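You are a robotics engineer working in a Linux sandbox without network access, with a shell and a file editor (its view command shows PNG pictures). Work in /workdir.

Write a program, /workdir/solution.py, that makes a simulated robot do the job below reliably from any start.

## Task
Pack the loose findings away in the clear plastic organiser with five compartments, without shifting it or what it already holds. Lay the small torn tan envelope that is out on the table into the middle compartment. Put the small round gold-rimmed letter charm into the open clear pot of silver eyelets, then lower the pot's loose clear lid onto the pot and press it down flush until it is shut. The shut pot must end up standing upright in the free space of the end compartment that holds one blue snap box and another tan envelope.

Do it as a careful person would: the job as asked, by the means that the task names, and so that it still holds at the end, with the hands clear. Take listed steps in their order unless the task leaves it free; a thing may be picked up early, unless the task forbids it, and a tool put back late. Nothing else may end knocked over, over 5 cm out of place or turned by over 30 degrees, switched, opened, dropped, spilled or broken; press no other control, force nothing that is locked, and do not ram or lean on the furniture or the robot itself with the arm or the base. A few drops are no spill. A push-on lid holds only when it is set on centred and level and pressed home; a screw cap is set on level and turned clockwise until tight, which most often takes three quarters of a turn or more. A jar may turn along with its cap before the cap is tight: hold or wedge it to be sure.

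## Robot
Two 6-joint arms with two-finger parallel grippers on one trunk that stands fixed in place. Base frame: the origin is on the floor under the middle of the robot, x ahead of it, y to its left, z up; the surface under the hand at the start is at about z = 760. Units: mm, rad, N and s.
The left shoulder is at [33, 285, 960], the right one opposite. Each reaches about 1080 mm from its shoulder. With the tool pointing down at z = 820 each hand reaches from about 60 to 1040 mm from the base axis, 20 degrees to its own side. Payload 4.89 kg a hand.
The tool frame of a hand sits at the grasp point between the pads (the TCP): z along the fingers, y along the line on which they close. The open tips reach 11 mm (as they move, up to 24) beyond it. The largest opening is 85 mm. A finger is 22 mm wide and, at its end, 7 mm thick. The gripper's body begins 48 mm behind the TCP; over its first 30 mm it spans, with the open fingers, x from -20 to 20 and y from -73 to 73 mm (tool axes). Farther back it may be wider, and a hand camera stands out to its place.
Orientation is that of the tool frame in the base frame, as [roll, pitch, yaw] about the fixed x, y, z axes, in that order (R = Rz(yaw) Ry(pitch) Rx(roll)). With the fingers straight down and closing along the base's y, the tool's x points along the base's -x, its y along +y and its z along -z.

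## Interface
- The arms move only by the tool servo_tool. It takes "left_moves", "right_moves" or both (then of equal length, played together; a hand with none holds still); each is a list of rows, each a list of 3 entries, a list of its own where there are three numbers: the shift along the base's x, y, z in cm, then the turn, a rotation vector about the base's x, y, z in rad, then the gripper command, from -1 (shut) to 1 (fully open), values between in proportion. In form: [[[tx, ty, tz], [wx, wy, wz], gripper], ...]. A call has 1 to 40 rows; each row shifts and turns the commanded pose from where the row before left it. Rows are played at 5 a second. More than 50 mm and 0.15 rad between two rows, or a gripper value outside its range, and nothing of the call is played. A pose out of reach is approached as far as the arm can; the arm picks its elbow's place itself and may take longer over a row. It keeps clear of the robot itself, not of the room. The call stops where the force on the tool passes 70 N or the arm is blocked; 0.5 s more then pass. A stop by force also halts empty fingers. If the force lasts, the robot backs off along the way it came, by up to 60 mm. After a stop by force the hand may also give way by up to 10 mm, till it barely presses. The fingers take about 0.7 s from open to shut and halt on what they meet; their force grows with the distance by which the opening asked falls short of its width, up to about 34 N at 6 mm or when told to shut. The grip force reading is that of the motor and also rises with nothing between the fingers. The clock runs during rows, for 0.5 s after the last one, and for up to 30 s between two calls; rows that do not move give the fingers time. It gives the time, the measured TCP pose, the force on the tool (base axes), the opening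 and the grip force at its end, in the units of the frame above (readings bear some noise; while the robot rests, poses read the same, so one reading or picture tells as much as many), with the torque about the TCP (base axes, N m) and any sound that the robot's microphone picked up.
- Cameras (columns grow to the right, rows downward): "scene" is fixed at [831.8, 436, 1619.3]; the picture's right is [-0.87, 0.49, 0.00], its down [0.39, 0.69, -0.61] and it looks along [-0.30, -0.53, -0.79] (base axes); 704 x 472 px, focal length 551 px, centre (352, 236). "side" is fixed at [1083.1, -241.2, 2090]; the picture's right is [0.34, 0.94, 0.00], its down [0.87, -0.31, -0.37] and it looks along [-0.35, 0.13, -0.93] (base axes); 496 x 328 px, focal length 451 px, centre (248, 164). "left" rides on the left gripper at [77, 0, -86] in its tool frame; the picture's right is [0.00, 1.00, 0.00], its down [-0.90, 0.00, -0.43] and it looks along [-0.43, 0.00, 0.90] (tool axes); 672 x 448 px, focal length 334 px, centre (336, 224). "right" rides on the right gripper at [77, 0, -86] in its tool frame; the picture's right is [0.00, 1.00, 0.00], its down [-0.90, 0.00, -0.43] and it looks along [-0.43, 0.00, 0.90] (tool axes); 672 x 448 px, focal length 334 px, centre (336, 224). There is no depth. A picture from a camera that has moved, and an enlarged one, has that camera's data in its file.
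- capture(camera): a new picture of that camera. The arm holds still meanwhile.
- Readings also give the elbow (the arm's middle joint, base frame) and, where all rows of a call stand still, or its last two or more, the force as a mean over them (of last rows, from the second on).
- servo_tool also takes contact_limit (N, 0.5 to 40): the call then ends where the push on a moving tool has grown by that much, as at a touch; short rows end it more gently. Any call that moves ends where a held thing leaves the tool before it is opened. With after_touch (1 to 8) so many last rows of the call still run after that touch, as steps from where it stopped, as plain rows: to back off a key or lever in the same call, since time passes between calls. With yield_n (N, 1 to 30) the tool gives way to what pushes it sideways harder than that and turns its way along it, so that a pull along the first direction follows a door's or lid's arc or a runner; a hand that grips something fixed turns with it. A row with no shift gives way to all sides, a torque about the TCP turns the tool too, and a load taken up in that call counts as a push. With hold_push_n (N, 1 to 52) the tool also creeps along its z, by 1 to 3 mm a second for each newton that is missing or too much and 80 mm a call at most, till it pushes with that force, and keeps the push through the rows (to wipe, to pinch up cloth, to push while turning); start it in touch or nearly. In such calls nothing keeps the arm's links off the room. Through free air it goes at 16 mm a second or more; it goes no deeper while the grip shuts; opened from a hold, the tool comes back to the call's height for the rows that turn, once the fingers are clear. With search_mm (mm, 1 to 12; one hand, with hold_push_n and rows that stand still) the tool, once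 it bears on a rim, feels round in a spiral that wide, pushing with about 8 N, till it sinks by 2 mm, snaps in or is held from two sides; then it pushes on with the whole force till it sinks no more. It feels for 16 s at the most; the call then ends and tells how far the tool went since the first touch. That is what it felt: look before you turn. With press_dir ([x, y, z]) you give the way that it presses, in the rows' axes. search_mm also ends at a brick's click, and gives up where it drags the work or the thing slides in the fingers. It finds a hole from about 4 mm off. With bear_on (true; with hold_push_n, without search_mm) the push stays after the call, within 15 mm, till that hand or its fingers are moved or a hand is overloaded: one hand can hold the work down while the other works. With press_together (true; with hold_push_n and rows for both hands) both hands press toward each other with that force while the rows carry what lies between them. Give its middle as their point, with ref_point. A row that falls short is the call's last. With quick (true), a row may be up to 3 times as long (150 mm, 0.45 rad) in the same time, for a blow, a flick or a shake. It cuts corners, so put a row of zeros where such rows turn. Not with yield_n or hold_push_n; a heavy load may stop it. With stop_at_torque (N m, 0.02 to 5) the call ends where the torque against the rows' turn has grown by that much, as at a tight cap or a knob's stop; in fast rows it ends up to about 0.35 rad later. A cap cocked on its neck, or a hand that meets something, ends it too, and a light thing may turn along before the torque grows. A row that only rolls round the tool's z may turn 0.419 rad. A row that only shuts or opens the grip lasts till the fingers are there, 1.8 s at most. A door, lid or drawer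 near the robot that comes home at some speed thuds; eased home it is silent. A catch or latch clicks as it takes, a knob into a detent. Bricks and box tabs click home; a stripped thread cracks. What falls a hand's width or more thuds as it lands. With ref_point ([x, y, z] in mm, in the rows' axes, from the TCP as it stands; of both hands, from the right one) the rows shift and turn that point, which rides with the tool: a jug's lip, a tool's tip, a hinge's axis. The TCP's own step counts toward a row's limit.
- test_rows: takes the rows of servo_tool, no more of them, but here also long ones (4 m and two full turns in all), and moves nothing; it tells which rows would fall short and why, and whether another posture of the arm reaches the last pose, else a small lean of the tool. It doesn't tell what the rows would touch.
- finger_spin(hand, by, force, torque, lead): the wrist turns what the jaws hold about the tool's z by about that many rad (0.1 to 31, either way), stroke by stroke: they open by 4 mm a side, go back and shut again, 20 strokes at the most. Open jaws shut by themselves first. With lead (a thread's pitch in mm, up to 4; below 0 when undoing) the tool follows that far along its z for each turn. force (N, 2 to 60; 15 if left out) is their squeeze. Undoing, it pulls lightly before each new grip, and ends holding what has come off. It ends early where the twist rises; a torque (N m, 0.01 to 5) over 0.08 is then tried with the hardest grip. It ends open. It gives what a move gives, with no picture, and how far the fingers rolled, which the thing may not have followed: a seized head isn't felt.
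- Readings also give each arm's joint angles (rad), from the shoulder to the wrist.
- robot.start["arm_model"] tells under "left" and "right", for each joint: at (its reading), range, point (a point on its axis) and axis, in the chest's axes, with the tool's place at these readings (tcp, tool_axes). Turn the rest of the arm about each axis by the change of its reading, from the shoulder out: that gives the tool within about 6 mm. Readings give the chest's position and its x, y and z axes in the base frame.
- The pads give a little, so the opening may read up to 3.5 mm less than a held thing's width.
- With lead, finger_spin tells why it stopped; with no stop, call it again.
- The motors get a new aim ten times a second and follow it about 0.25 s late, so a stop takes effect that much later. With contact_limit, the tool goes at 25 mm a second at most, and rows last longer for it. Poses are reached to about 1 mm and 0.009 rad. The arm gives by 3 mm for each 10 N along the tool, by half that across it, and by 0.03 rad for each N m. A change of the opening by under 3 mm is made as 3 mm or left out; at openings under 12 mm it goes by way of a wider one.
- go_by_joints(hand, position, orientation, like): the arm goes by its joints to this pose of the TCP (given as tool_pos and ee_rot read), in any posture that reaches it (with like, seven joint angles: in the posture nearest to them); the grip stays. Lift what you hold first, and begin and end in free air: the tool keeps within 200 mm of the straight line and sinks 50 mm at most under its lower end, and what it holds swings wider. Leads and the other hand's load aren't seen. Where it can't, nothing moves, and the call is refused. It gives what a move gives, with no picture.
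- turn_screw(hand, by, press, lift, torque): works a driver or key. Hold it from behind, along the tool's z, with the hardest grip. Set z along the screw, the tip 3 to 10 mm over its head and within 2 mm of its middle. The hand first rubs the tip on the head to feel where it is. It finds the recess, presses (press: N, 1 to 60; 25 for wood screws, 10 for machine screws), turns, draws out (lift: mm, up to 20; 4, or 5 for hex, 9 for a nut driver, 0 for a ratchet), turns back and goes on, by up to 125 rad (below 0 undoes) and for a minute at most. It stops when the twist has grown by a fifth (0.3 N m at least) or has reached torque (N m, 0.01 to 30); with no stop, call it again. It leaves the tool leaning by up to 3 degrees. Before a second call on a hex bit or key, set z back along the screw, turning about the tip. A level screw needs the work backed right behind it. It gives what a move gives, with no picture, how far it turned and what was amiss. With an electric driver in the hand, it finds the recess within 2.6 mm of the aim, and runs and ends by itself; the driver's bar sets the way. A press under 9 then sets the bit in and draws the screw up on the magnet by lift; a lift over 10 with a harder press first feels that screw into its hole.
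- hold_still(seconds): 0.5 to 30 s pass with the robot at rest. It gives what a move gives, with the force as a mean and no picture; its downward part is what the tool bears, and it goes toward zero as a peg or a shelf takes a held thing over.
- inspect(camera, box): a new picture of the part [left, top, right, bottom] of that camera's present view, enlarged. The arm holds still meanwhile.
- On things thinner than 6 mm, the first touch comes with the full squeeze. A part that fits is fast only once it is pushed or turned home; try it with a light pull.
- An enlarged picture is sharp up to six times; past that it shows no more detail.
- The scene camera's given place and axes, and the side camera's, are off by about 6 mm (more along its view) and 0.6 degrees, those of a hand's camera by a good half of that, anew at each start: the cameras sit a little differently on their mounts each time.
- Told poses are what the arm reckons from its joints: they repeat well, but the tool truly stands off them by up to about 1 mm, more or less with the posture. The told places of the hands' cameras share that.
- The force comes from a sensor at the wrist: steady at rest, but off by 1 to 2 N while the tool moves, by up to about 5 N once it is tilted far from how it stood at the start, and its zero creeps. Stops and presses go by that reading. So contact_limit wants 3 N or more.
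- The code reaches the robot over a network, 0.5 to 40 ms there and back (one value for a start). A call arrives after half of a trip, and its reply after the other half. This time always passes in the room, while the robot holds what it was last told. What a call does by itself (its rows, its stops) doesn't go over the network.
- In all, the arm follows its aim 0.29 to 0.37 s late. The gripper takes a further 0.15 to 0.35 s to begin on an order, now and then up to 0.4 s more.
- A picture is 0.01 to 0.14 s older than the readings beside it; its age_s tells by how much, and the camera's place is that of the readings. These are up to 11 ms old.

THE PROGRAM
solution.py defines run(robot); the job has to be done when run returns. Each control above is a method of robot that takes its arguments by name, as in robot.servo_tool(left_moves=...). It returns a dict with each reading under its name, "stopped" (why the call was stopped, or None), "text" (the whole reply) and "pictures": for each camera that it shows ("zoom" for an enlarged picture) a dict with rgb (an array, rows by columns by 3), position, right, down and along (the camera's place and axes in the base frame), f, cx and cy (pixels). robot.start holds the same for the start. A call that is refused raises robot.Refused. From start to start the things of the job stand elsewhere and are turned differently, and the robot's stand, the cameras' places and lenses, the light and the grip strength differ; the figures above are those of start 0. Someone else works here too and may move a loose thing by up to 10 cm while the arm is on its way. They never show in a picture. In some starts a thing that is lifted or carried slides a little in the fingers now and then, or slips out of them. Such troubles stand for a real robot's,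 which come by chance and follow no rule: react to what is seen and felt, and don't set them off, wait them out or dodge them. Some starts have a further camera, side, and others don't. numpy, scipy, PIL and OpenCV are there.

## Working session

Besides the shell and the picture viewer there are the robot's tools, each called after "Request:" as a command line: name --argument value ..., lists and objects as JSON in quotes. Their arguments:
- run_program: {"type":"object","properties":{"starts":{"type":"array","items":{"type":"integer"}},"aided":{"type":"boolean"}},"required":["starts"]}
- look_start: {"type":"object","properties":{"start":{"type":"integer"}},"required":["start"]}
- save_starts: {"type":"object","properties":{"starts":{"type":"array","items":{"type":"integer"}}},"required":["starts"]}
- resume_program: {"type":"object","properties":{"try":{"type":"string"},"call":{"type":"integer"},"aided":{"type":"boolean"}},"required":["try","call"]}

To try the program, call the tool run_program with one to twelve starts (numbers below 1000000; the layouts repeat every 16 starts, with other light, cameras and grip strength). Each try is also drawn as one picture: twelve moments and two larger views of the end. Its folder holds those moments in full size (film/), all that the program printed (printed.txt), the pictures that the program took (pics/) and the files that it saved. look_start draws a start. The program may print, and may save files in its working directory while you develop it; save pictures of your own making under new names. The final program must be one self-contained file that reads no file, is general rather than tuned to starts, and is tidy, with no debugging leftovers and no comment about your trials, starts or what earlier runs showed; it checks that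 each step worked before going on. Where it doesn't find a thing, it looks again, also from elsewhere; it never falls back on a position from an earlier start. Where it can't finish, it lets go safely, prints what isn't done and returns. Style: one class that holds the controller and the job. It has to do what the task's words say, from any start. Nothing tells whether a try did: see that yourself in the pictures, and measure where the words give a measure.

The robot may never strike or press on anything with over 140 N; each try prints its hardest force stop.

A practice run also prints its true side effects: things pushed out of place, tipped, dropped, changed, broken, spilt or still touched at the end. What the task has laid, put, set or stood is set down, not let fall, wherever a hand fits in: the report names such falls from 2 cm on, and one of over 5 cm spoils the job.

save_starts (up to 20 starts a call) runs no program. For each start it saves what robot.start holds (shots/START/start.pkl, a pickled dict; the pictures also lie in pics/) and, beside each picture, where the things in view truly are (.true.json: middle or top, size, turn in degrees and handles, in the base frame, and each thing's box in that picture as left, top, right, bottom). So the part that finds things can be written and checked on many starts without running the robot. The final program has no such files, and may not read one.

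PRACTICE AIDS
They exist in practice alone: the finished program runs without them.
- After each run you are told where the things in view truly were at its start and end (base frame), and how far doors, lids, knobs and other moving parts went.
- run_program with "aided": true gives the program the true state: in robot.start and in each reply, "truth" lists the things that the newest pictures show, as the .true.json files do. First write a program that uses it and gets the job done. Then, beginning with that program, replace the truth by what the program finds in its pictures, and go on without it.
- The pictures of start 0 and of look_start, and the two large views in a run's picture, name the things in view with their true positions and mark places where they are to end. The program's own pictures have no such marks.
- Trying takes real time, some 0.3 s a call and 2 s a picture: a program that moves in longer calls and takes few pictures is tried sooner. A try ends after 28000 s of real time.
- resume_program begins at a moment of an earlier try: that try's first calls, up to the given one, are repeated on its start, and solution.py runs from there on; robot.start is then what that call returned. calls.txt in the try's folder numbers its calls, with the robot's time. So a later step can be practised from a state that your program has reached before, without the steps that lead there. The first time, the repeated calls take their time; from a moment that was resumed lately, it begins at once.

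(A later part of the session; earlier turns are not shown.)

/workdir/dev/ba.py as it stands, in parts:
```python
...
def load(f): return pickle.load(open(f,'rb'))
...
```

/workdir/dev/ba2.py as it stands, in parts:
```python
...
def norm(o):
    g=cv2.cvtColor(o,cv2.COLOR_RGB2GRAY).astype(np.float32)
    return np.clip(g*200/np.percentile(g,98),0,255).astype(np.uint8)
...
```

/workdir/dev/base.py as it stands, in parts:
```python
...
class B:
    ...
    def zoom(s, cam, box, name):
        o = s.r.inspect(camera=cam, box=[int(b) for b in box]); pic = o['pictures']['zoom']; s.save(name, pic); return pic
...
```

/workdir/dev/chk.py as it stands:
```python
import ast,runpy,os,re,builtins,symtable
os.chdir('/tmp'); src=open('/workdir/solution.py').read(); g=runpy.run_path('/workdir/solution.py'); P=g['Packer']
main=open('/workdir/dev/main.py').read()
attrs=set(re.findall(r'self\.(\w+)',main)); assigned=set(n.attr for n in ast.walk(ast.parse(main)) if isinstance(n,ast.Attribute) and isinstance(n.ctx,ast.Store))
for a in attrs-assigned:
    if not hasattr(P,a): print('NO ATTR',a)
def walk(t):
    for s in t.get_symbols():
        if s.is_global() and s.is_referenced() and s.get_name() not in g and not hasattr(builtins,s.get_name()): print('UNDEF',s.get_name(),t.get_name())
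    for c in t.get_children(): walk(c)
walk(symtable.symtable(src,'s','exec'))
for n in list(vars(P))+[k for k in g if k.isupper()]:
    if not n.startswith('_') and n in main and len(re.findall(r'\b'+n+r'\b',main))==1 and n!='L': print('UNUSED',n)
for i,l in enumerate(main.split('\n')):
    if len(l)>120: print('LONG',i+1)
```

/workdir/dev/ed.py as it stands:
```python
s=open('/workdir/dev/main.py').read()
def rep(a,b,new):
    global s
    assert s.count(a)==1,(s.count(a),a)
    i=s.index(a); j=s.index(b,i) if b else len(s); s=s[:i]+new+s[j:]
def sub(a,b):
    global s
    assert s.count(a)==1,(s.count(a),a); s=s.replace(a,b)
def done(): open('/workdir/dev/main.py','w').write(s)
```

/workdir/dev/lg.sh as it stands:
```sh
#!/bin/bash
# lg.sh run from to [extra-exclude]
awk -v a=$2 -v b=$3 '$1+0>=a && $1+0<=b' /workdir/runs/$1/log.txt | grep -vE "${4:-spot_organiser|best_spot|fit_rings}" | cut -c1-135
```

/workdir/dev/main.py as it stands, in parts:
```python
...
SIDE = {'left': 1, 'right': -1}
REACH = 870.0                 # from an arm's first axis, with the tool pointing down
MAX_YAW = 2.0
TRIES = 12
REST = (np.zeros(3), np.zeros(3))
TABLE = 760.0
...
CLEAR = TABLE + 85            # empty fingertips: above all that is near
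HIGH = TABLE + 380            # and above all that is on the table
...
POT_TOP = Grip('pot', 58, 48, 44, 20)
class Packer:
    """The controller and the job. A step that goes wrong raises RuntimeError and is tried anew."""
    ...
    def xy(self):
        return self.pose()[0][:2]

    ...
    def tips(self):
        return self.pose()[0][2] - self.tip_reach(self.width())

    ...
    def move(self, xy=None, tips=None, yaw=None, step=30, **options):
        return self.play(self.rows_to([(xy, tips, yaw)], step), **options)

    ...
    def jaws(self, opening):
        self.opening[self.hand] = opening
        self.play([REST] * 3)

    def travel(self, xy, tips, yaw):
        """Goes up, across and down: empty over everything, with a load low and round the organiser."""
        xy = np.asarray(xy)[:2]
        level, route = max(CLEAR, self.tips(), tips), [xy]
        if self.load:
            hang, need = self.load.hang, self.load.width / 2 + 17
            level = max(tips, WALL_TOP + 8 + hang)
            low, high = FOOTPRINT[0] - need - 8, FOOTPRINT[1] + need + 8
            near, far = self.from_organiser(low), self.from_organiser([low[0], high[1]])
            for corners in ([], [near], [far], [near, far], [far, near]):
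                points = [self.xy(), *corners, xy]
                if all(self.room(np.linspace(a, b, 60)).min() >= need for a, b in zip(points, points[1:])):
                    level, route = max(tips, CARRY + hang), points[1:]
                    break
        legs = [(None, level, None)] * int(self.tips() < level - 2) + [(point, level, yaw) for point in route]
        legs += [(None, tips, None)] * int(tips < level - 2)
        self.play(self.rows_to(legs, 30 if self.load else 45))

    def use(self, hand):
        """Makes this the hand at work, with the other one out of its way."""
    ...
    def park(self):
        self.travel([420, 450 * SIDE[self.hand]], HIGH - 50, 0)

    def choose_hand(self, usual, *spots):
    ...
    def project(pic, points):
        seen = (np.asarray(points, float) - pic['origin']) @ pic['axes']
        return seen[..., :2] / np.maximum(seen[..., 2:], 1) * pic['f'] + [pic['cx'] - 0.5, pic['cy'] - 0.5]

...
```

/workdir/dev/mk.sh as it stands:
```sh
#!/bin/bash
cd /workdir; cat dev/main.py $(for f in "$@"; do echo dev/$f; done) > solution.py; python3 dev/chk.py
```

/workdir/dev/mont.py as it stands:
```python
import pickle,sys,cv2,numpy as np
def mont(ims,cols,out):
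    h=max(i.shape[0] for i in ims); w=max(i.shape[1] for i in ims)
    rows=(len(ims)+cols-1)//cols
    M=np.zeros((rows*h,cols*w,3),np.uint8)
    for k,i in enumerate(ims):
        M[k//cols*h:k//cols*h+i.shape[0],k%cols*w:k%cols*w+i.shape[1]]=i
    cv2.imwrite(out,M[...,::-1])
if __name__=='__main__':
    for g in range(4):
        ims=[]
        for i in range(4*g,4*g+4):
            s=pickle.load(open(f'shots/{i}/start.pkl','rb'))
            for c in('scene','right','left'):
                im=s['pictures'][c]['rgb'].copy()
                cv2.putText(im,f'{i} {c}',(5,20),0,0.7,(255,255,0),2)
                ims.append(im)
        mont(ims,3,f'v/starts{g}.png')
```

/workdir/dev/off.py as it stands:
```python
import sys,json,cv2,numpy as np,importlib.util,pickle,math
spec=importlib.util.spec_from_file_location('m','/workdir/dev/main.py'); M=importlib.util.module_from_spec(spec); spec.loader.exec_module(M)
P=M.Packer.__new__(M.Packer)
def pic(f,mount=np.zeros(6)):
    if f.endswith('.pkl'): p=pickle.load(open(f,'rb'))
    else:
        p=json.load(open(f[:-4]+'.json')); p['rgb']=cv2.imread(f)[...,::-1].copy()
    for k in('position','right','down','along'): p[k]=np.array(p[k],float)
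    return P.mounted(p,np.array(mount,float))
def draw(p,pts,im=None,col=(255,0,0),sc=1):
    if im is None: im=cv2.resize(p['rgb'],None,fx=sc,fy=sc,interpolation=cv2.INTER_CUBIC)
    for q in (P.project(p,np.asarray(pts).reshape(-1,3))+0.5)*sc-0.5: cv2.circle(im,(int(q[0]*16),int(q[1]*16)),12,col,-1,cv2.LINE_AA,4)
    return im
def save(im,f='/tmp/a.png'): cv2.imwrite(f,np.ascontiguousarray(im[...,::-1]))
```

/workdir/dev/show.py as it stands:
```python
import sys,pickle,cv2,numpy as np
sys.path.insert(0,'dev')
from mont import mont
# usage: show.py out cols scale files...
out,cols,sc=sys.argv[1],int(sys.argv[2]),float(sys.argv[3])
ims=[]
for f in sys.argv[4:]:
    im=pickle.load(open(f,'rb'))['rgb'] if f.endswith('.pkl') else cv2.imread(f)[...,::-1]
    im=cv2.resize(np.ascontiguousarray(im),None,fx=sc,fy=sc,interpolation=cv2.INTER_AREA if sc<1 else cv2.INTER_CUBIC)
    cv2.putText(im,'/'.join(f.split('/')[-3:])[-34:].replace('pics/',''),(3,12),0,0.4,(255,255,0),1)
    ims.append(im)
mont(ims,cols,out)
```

```bash
cd /workdir && grep -m2 "out of reach" runs/026_start6/log.txt | cut -c30-260; grep -E "calibrate|survey" runs/026_start6/log.txt | cut -c1-250; grep -E "calibrate|survey" runs/026_start5/log.txt | cut -c1-250; python3 - <<'E'
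import sys,re,glob,json; sys.path.insert(0,'/workdir/dev')
from off import *
ims=[]
for f in sorted(glob.glob('/workdir/runs/026_start4/pics/*zoom.png')):
    p=pic(f)
    for c in ([550,20,765],[537,-117,765]):
        q=P.project(p,np.array(c))
        if abs(q-[336,224]).max()<45 and p['origin'][2]<960 and p['f']>600: ims.append((c[1],f))
a=[f for y,f in ims if y>0][:1]+[f for y,f in ims if y<0][:1]; print(a)
import os; os.system('python3 dev/show.py /tmp/a.png 2 0.9 '+' '.join(a))
E
```

```text
51 left hand out of reach, approached as far as the arm can: row 4 (row 4: joint 3 at its end (1 is at the shoulder); short by 16.0 mm and 0.0 rad)
1 left hand out of reach, approached as far as the arm can: row 1 (row 1: joint 3 at its end (1 is at the shoulder); short by 30.0 mm and 0.0 rad)
16s survey -> None [774.10 -48.50 0.000] (envelope ([509.20 -8.30] [922.30 -226.10] [741.10 521.50])) (charm ([539.10 -158.60] [507.10 10.40])) (lid ([602.10 -29.60])) (pot ([510.10 -216.60] [804.30 -479.10]))
48s calibrate -> None left [-2.67 -2.23 0.61 0.004 -0.004 0.006] [768.91 -51.41 -0.005]
85s calibrate -> None right [1.55 0.58 -2.73 0.001 -0.004 0.001] [769.07 -50.40 -0.003]
116s survey -> None [768.91 -51.41 -0.005] (envelope ([504.50 -12.60] [922.00 -227.50] [738.70 515.70])) (charm ([539.00 -159.20] [507.00 10.80])) (lid ([602.00 -30.20])) (pot ([510.00 -217.20] [804.00 -481.50]))
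17s survey -> None [769.80 -56.80 0.000] (envelope ([509.70 -20.10] [908.20 -228.00] [735.80 507.20])) (charm ([484.40 -162.80])) (lid ([596.70 -32.10])) (pot ([651.20 -313.00] [798.20 -479.00]))
49s calibrate -> None left [5.01 2.00 -5.72 0.000 0.001 0.010] [770.39 -51.97 -0.009]
87s calibrate -> None right [-1.74 2.95 -2.78 -0.004 0.003 -0.003] [769.65 -51.79 -0.001]
119s survey -> None [770.39 -51.97 -0.009] (envelope ([513.50 -19.70] [911.20 -230.10] [739.50 518.70])) (charm ([481.20 -159.20])) (lid ([602.50 -30.70])) (pot ([657.20 -313.10] [804.20 -482.10]))
['/workdir/runs/026_start4/pics/136_zoom.png', '/workdir/runs/026_start4/pics/160_zoom.png']
```

View /tmp/a.png

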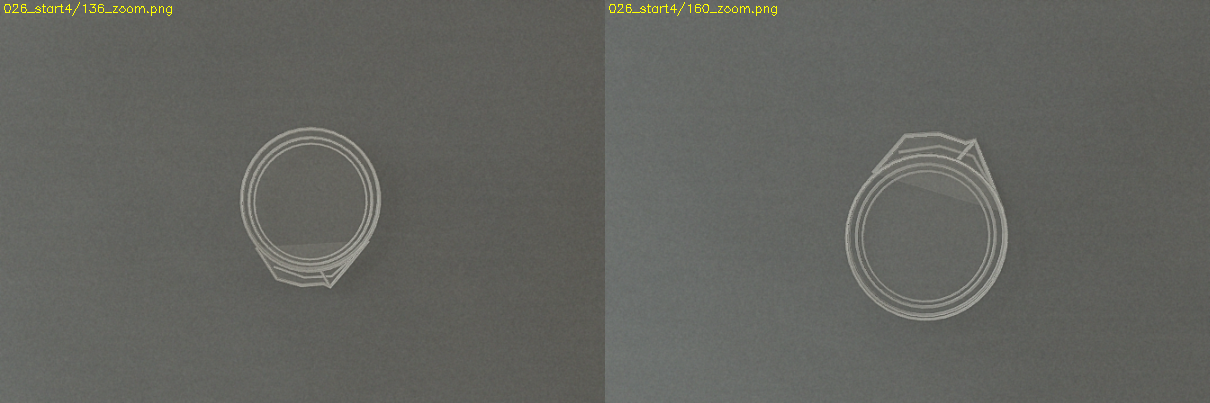

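```bash
cd /workdir && grep "right hand out of reach" runs/026_start6/log.txt | head -1 | cut -c1-260; dev/lg.sh 026_start6 48 60 spot_org | cut -c1-100 | head; grep -l "reach" runs/02[46]_*/log.txt; python3 - <<'E'
import pickle,numpy as np
s=pickle.load(open('shots/0/start.pkl','rb'))
for k,v in s['arm_model']['right'].items(): print(k,np.round(v,2).tolist())
E
```

```text
88s TEXT [800.20 -101.00] 1139.81 right hand out of reach, approached as far as the arm can: row 10 (row 10: joint 3 at its end (1 is at the shoulder); short by 11.0 mm and 0.0 rad)
48s TEXT [750.10 -16.00] 1132.41 left hand out of reach, approached as far as the arm can: row 1 (ro
48s calibrate -> None left [-2.67 -2.23 0.61 0.004 -0.004 0.006] [768.91 -51.41 -0.005]
50s TEXT [750.00 -15.80] 1133.41 left hand out of reach, approached as far as the arm can: row 1 (ro
50s best_spot envelope [509.20 -8.30] 765.00 50 -> ([469.35 -8.30] 0.00)
55s jaws 85 -> None [420.70 -450.50] 1089.71 w 85.30 0.10 F -0.50 
runs/024_start3/log.txt
runs/024_start4/log.txt
runs/026_start3/log.txt
runs/026_start4/log.txt
runs/026_start5/log.txt
runs/026_start6/log.txt
at [-0.01, 0.07, 0.0, 1.55, 1.62, 1.57, -0.01]
range [[-2.97, 2.97], [-1.66, 1.95], [0.0, 0.0], [0.03, 2.86], [-1.15, 4.76], [-2.97, 2.97], [-3.05, 3.05]]
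point [[60.0, -420.0, 0.0], [61.3, -282.0, 0.0], [61.3, -282.0, 0.0], [91.6, -413.3, 423.8], [483.0, -417.0, 402.5], [484.2, -290.0, 402.5], [584.1, -290.9, 302.5]]
axis [[0.0, 0.0, 1.0], [0.01, 1.0, 0.0], [0.0, 0.0, 0.0], [0.01, 1.0, 0.0], [-0.01, -1.0, 0.0], [-1.0, 0.01, 0.0], [-0.0, 0.0, -1.0]]Traceback (most recent call last):
  File "<stdin>", line 3, in <module>
    return _wrapfunc(a, 'round', decimals=decimals, out=out)
    return _wrapit(obj, method, *args, **kwds)
    result = getattr(arr, method)(*args, **kwds)
numpy._core._exceptions._UFuncOutputCastingError: Cannot cast ufunc 'multiply' output from dtype('float64') to dtype('bool') with casting rule 'same_kind'
```

```bash
cd /workdir && grep "the arm would" runs/026_start6/log.txt | head -1 | cut -c1-260; grep -E "TEXT|jaws 85" runs/026_start6/log.txt | awk '$1+0<300' | cut -c1-70 | tail -12
```

```text
230s TEXT [644.70 -42.50] 1140.10 right hand out of reach, approached as far as the arm can: row 13 (row 13: the arm would meet the other arm; short by 14.0 mm and 0.0 rad)
50s TEXT [750.00 -15.80] 1133.41 left hand out of reach, approached as
55s jaws 85 -> None [420.70 -450.50] 1089.71 w 85.30 0.10 F -0.50 
88s TEXT [800.20 -101.00] 1139.81 right hand out of reach, approached 
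89s TEXT [802.90 -104.10] 1138.31 right hand out of reach, approached 
189s TEXT [782.30 -11.70] 1069.16 left hand out of reach, approached a
230s TEXT [644.70 -42.50] 1140.10 right hand out of reach, approached 
231s TEXT [645.40 -42.10] 1140.20 right hand out of reach, approached 
271s TEXT [511.30 -215.30] 788.26 heard: snap
276s TEXT [800.10 -68.20] 845.16 right hand out of reach, approached a
277s TEXT [799.00 -67.70] 844.86 right hand out of reach, approached a
296s TEXT [688.10 -59.60] 840.37 right hand out of reach, approached a
297s TEXT [688.80 -59.90] 840.47 right hand out of reach, approached a
```

```bash
cd /workdir && ls runs/026_start6/film | tr '\n' ' '; python3 dev/show.py /tmp/a.png 2 0.8 $(ls runs/026_start6/film/* | sed -n '4p;7p')
```

```text
00_0s.png 01_31s.png 02_67s.png 03_94s.png 04_133s.png 05_165s.png 06_230s.png 07_287s.png 08_357s.png 09_441s.png 10_605s.png 11_671s.png 
```

View /tmp/a.png

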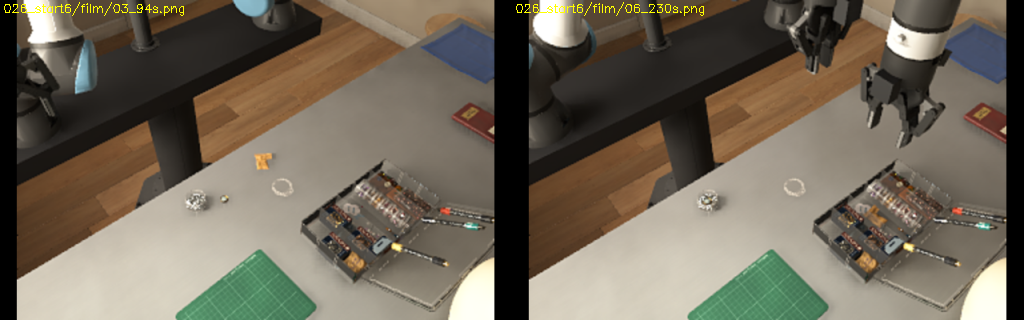

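```bash
cd /workdir && python3 - <<'E'
import sys; sys.path.insert(0,'dev')
from ed import *
sub("REACH = 870.0                 # from an arm's first axis, with the tool pointing down\n","REACH = 870.0                 # from an arm's first axis, with the tool pointing down\nSPAN = 895.0                  # the fingertips keep within this of a point on that axis, 60 under the table\n")
sub("""        legs = [(None, level, None)] * int(self.tips() < level - 2) + [(point, level, yaw) for point in route]
        legs += [(None, tips, None)] * int(tips < level - 2)
""","""        rise, arrive = (min(level, max(self.ceiling(end), CLEAR + 20)) for end in (self.xy(), xy))
        legs = [(None, rise, None)] * int(self.tips() < rise - 2) + [(point, arrive, yaw) for point in route]
        legs += [(None, tips, None)] * int(tips < arrive - 2)
""")
sub("    def travel(self,",'''    def ceiling(self, xy):
        """The greatest height of the fingertips over xy."""
        return TABLE - 60 + math.sqrt(max(SPAN ** 2 - np.sum((xy - self.shoulder[self.hand]) ** 2), 0))

    def travel(self,''')
sub("""        self.travel([420, 450 * SIDE[self.hand]], HIGH - 50, 0)
""","""        rest = np.array([420, 450 * SIDE[self.hand]])
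        self.travel(rest, HIGH - 50, 0)
        if np.linalg.norm(self.xy() - rest) > 30:
            raise RuntimeError(f'the {self.hand} hand does not get out of the way')
""")
done()
E
cat > dev/x1.py <<'E'
def run(robot):
    p=Packer(robot); p.frame=np.array([900.,0,0]); out=open('log.txt','w')
    def T(name,cam='scene'):
        for cam in [cam,p.hand]:
            for t in p.robot.capture(camera=cam)['truth']:
                if t['name']==name: return t
    p.use('right')
    for step in (30,8,30,8,30,15):
        p.load=None; p.move(tips=max(p.tips(),850)); t=T('eyelet pot'); c=np.array(t['centre'][:2]); log=[]
        p.jaws(58); p.move(c,830,0); p.move(c,764,step=10); z=p.tips(); p.jaws(41); p.load=POT_TOP; t0=p.state['clock']
        try:
            p.move(tips=802,step=13)
            for k in range(7):
                t=T('eyelet pot','right'); d=np.array(t['centre'])-np.r_[p.xy(),p.tips()]; log.append(f"({d[0]:.0f} {d[2]:.0f} t{t['tilt']})")
                if k<6: p.move(c+np.array([0,-120])*(1-k%2),step=step)
            p.move(tips=z,step=5,contact_limit=3); r='ok'
        except RuntimeError as e: r='SLIP'
        print(step,r,round(p.state['clock']-t0),p.state['right_finger_force'],*log,file=out,flush=True)
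        p.load=None; p.jaws(58)
    p.move(tips=850)
E
dev/mk.sh x1.py
```

```text
(no output)
```

Request:
run_program --starts '[2,4]' --aided true

```text
start 2: the program ran to its end; ended at 187 s after 134 calls; force stops 0; side effects: none; picture: runs/027_start2/film.png
truly, at the start (base frame, mm): torn envelope middle [482.0, 39.0, 765.0], turned 165.0 degrees; organiser third bay top [748.0, 49.0, 762.0], turned -90.0 degrees; letter charm middle [437.0, -176.0, 761.0], turned 97.0 degrees; eyelet pot middle [415.0, -224.0, 773.0], turned 90.0 degrees; organiser fifth bay top [748.0, -59.0, 762.0], turned -90.0 degrees; eyelet dish middle [750.0, -480.0, 772.0], turned -90.0 degrees; brass button middle [686.0, 175.0, 774.0], turned -70.0 degrees; navy button middle [687.0, 161.0, 774.0], turned -70.0 degrees; gem jar lid middle [679.0, 103.0, 782.0], turned -90.0 degrees; green button middle [699.0, 182.0, 774.0], turned -70.0 degrees; purple gem jar middle [692.0, 103.0, 782.0], turned -90.0 degrees; maroon button middle [710.0, 182.0, 774.0], turned -70.0 degrees; setting mat middle [730.0, -285.0, 761.0], turned -88.0 degrees; cream button middle [711.0, 162.0, 774.0], turned -70.0 degrees; brad box middle [699.0, 162.0, 767.0], turned -90.0 degrees; black button middle [721.0, 182.0, 773.0], turned -70.0 degrees
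truly, at the end (base frame, mm): torn envelope middle [482.0, 39.0, 765.0], turned 165.0 degrees; organiser third bay top [748.0, 49.0, 762.0], turned -90.0 degrees; letter charm middle [437.0, -176.0, 761.0], turned 97.0 degrees; eyelet pot middle [412.0, -226.0, 773.0], turned 90.0 degrees; organiser fifth bay top [748.0, -59.0, 762.0], turned -90.0 degrees; eyelet pot lid middle [553.0, -30.0, 762.0], turned -90.0 degrees; setting mat middle [730.0, -285.0, 761.0], turned -88.0 degrees; gold star snap box middle [707.0, -5.0, 773.0], turned -91.0 degrees; pewter flower snap box middle [755.0, -62.0, 773.0], turned -90.0 degrees; ribbon slide middle [707.0, 48.0, 763.0], turned -90.0 degrees; gem jar lid middle [679.0, 103.0, 782.0], turned -90.0 degrees; eyelet dish middle [750.0, -480.0, 772.0], turned -90.0 degrees; moonstone envelope middle [799.0, -60.0, 777.0], turned -90.0 degrees; bronze flower snap box middle [783.0, -5.0, 773.0], turned -90.0 degrees; press lever middle [801.0, 540.0, 902.0], turned to -48.0 degrees (shut -48.0, open 1.0); purple gem jar middle [692.0, 103.0, 782.0], turned -90.0 degrees
truly, parts that move: press lever turns from -48 (shut) to 1 (open) degrees: -48 at the start, -48 to -48 on the way, -48 at the end

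start 4: the program ran to its end; ended at 185 s after 134 calls; force stops 0; side effects: none; picture: runs/027_start4/film.png
truly, at the start (base frame, mm): torn envelope middle [543.0, 198.0, 765.0], turned -150.0 degrees; organiser third bay top [748.0, 99.0, 762.0], turned -90.0 degrees; letter charm middle [610.0, -116.0, 761.0], turned 41.0 degrees; eyelet pot middle [535.0, -336.0, 773.0], turned 47.0 degrees; organiser fifth bay top [748.0, -9.0, 762.0], turned -90.0 degrees; black eyelet middle [734.0, -434.0, 770.0], turned -90.0 degrees; eyelet dish middle [750.0, -430.0, 772.0], turned -90.0 degrees; gem jar lid middle [679.0, 153.0, 782.0], turned -90.0 degrees; setting mat middle [730.0, -235.0, 761.0], turned -88.0 degrees; purple gem jar middle [692.0, 153.0, 782.0], turned -90.0 degrees; eyelet pot lid middle [553.0, 20.0, 762.0], turned -90.0 degrees; sorting dish middle [885.0, -430.0, 772.0], turned -90.0 degrees; topaz gem jar middle [712.0, 153.0, 782.0], turned -90.0 degrees; navy button middle [687.0, 211.0, 774.0], turned -70.0 degrees; brass button middle [686.0, 225.0, 774.0], turned -70.0 degrees; amber gem jar middle [732.0, 153.0, 782.0], turned -90.0 degrees
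truly, at the end (base frame, mm): torn envelope middle [543.0, 198.0, 765.0], turned -150.0 degrees; organiser third bay top [748.0, 99.0, 762.0], turned -90.0 degrees; letter charm middle [610.0, -116.0, 761.0], turned 41.0 degrees; eyelet pot middle [536.0, -335.0, 773.0], turned 45.0 degrees; organiser fifth bay top [748.0, -9.0, 762.0], turned -90.0 degrees; setting mat middle [730.0, -235.0, 761.0], turned -88.0 degrees; nickel eyelet middle [753.0, -418.0, 770.0], turned -90.0 degrees; eyelet dish middle [750.0, -430.0, 772.0], turned -90.0 degrees; blue leather blank middle [885.0, -308.0, 761.0], turned -59.0 degrees; eyelet pot lid middle [553.0, 20.0, 762.0], turned -90.0 degrees; sorting dish middle [885.0, -430.0, 772.0], turned -90.0 degrees; red leather blank middle [899.0, -234.0, 761.0], turned -98.0 degrees; pewter flower snap box middle [755.0, -12.0, 773.0], turned -90.0 degrees; tan leather blank middle [885.0, -175.0, 761.0], turned -77.0 degrees; bead scale middle [750.0, -660.0, 769.0], turned -90.0 degrees; bead scale tare button middle [664.0, -715.0, 779.0], slid to -0.0 (shut 0.0, open 2.0)
truly, parts that move: bead scale tare button slides from 0 (shut) to 2 (open) mm: -0 at the start, -0 to -0 on the way, -0 at the end
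```

```bash
cd /workdir && tail -n 20 runs/027_start*/log.txt | cut -c1-200
```

```text
==> runs/027_start2/log.txt <==
30 ok 15 18.9 (-0 12 t1) (-0 12 t0) (-1 12 t0) (-1 12 t1) (-1 12 t0) (-0 12 t1) (-1 9 t0)
8 ok 28 18.7 (0 9 t0) (0 10 t0) (0 10 t0) (-0 10 t0) (-0 10 t0) (-0 9 t0) (-0 9 t0)
30 ok 16 19.0 (0 5 t1) (-0 5 t0) (-1 5 t0) (-1 5 t0) (-0 5 t0) (-0 0 t0) (0 -0 t0)
8 ok 28 19.6 (-1 11 t1) (-1 11 t1) (-1 12 t0) (-1 12 t0) (-1 12 t0) (-1 11 t1) (-0 11 t0)
30 ok 15 19.2 (-1 12 t0) (-1 12 t0) (-1 12 t0) (-1 12 t0) (-1 12 t1) (-1 12 t1) (-1 12 t0)
15 ok 20 18.8 (0 5 t0) (-0 5 t0) (0 5 t0) (0 5 t0) (-0 5 t1) (0 4 t1) (0 5 t0)

==> runs/027_start4/log.txt <==
30 ok 15 17.0 (-1 11 t0) (-0 8 t2) (-1 2 t2) (-1 3 t2) (-0 3 t2) (-0 3 t2) (-1 3 t2)
8 ok 28 17.8 (-1 11 t1) (-1 12 t1) (-0 12 t0) (0 11 t1) (-0 11 t1) (-1 11 t0) (-0 11 t1)
30 ok 16 17.4 (2 12 t1) (1 12 t1) (1 6 t0) (2 6 t0) (2 6 t1) (2 6 t0) (2 6 t0)
8 ok 28 19.6 (-1 4 t0) (-0 3 t0) (-0 4 t1) (-0 3 t1) (-1 4 t0) (-0 3 t0) (-0 -2 t0)
30 ok 15 17.5 (-2 12 t0) (-2 12 t0) (-1 12 t0) (-2 12 t0) (-1 9 t0) (-1 9 t0) (-1 9 t0)
15 ok 20 17.5 (-1 12 t0) (-1 12 t0) (-1 11 t0) (-1 12 t0) (-1 12 t0) (-1 12 t0) (-1 12 t0)
```

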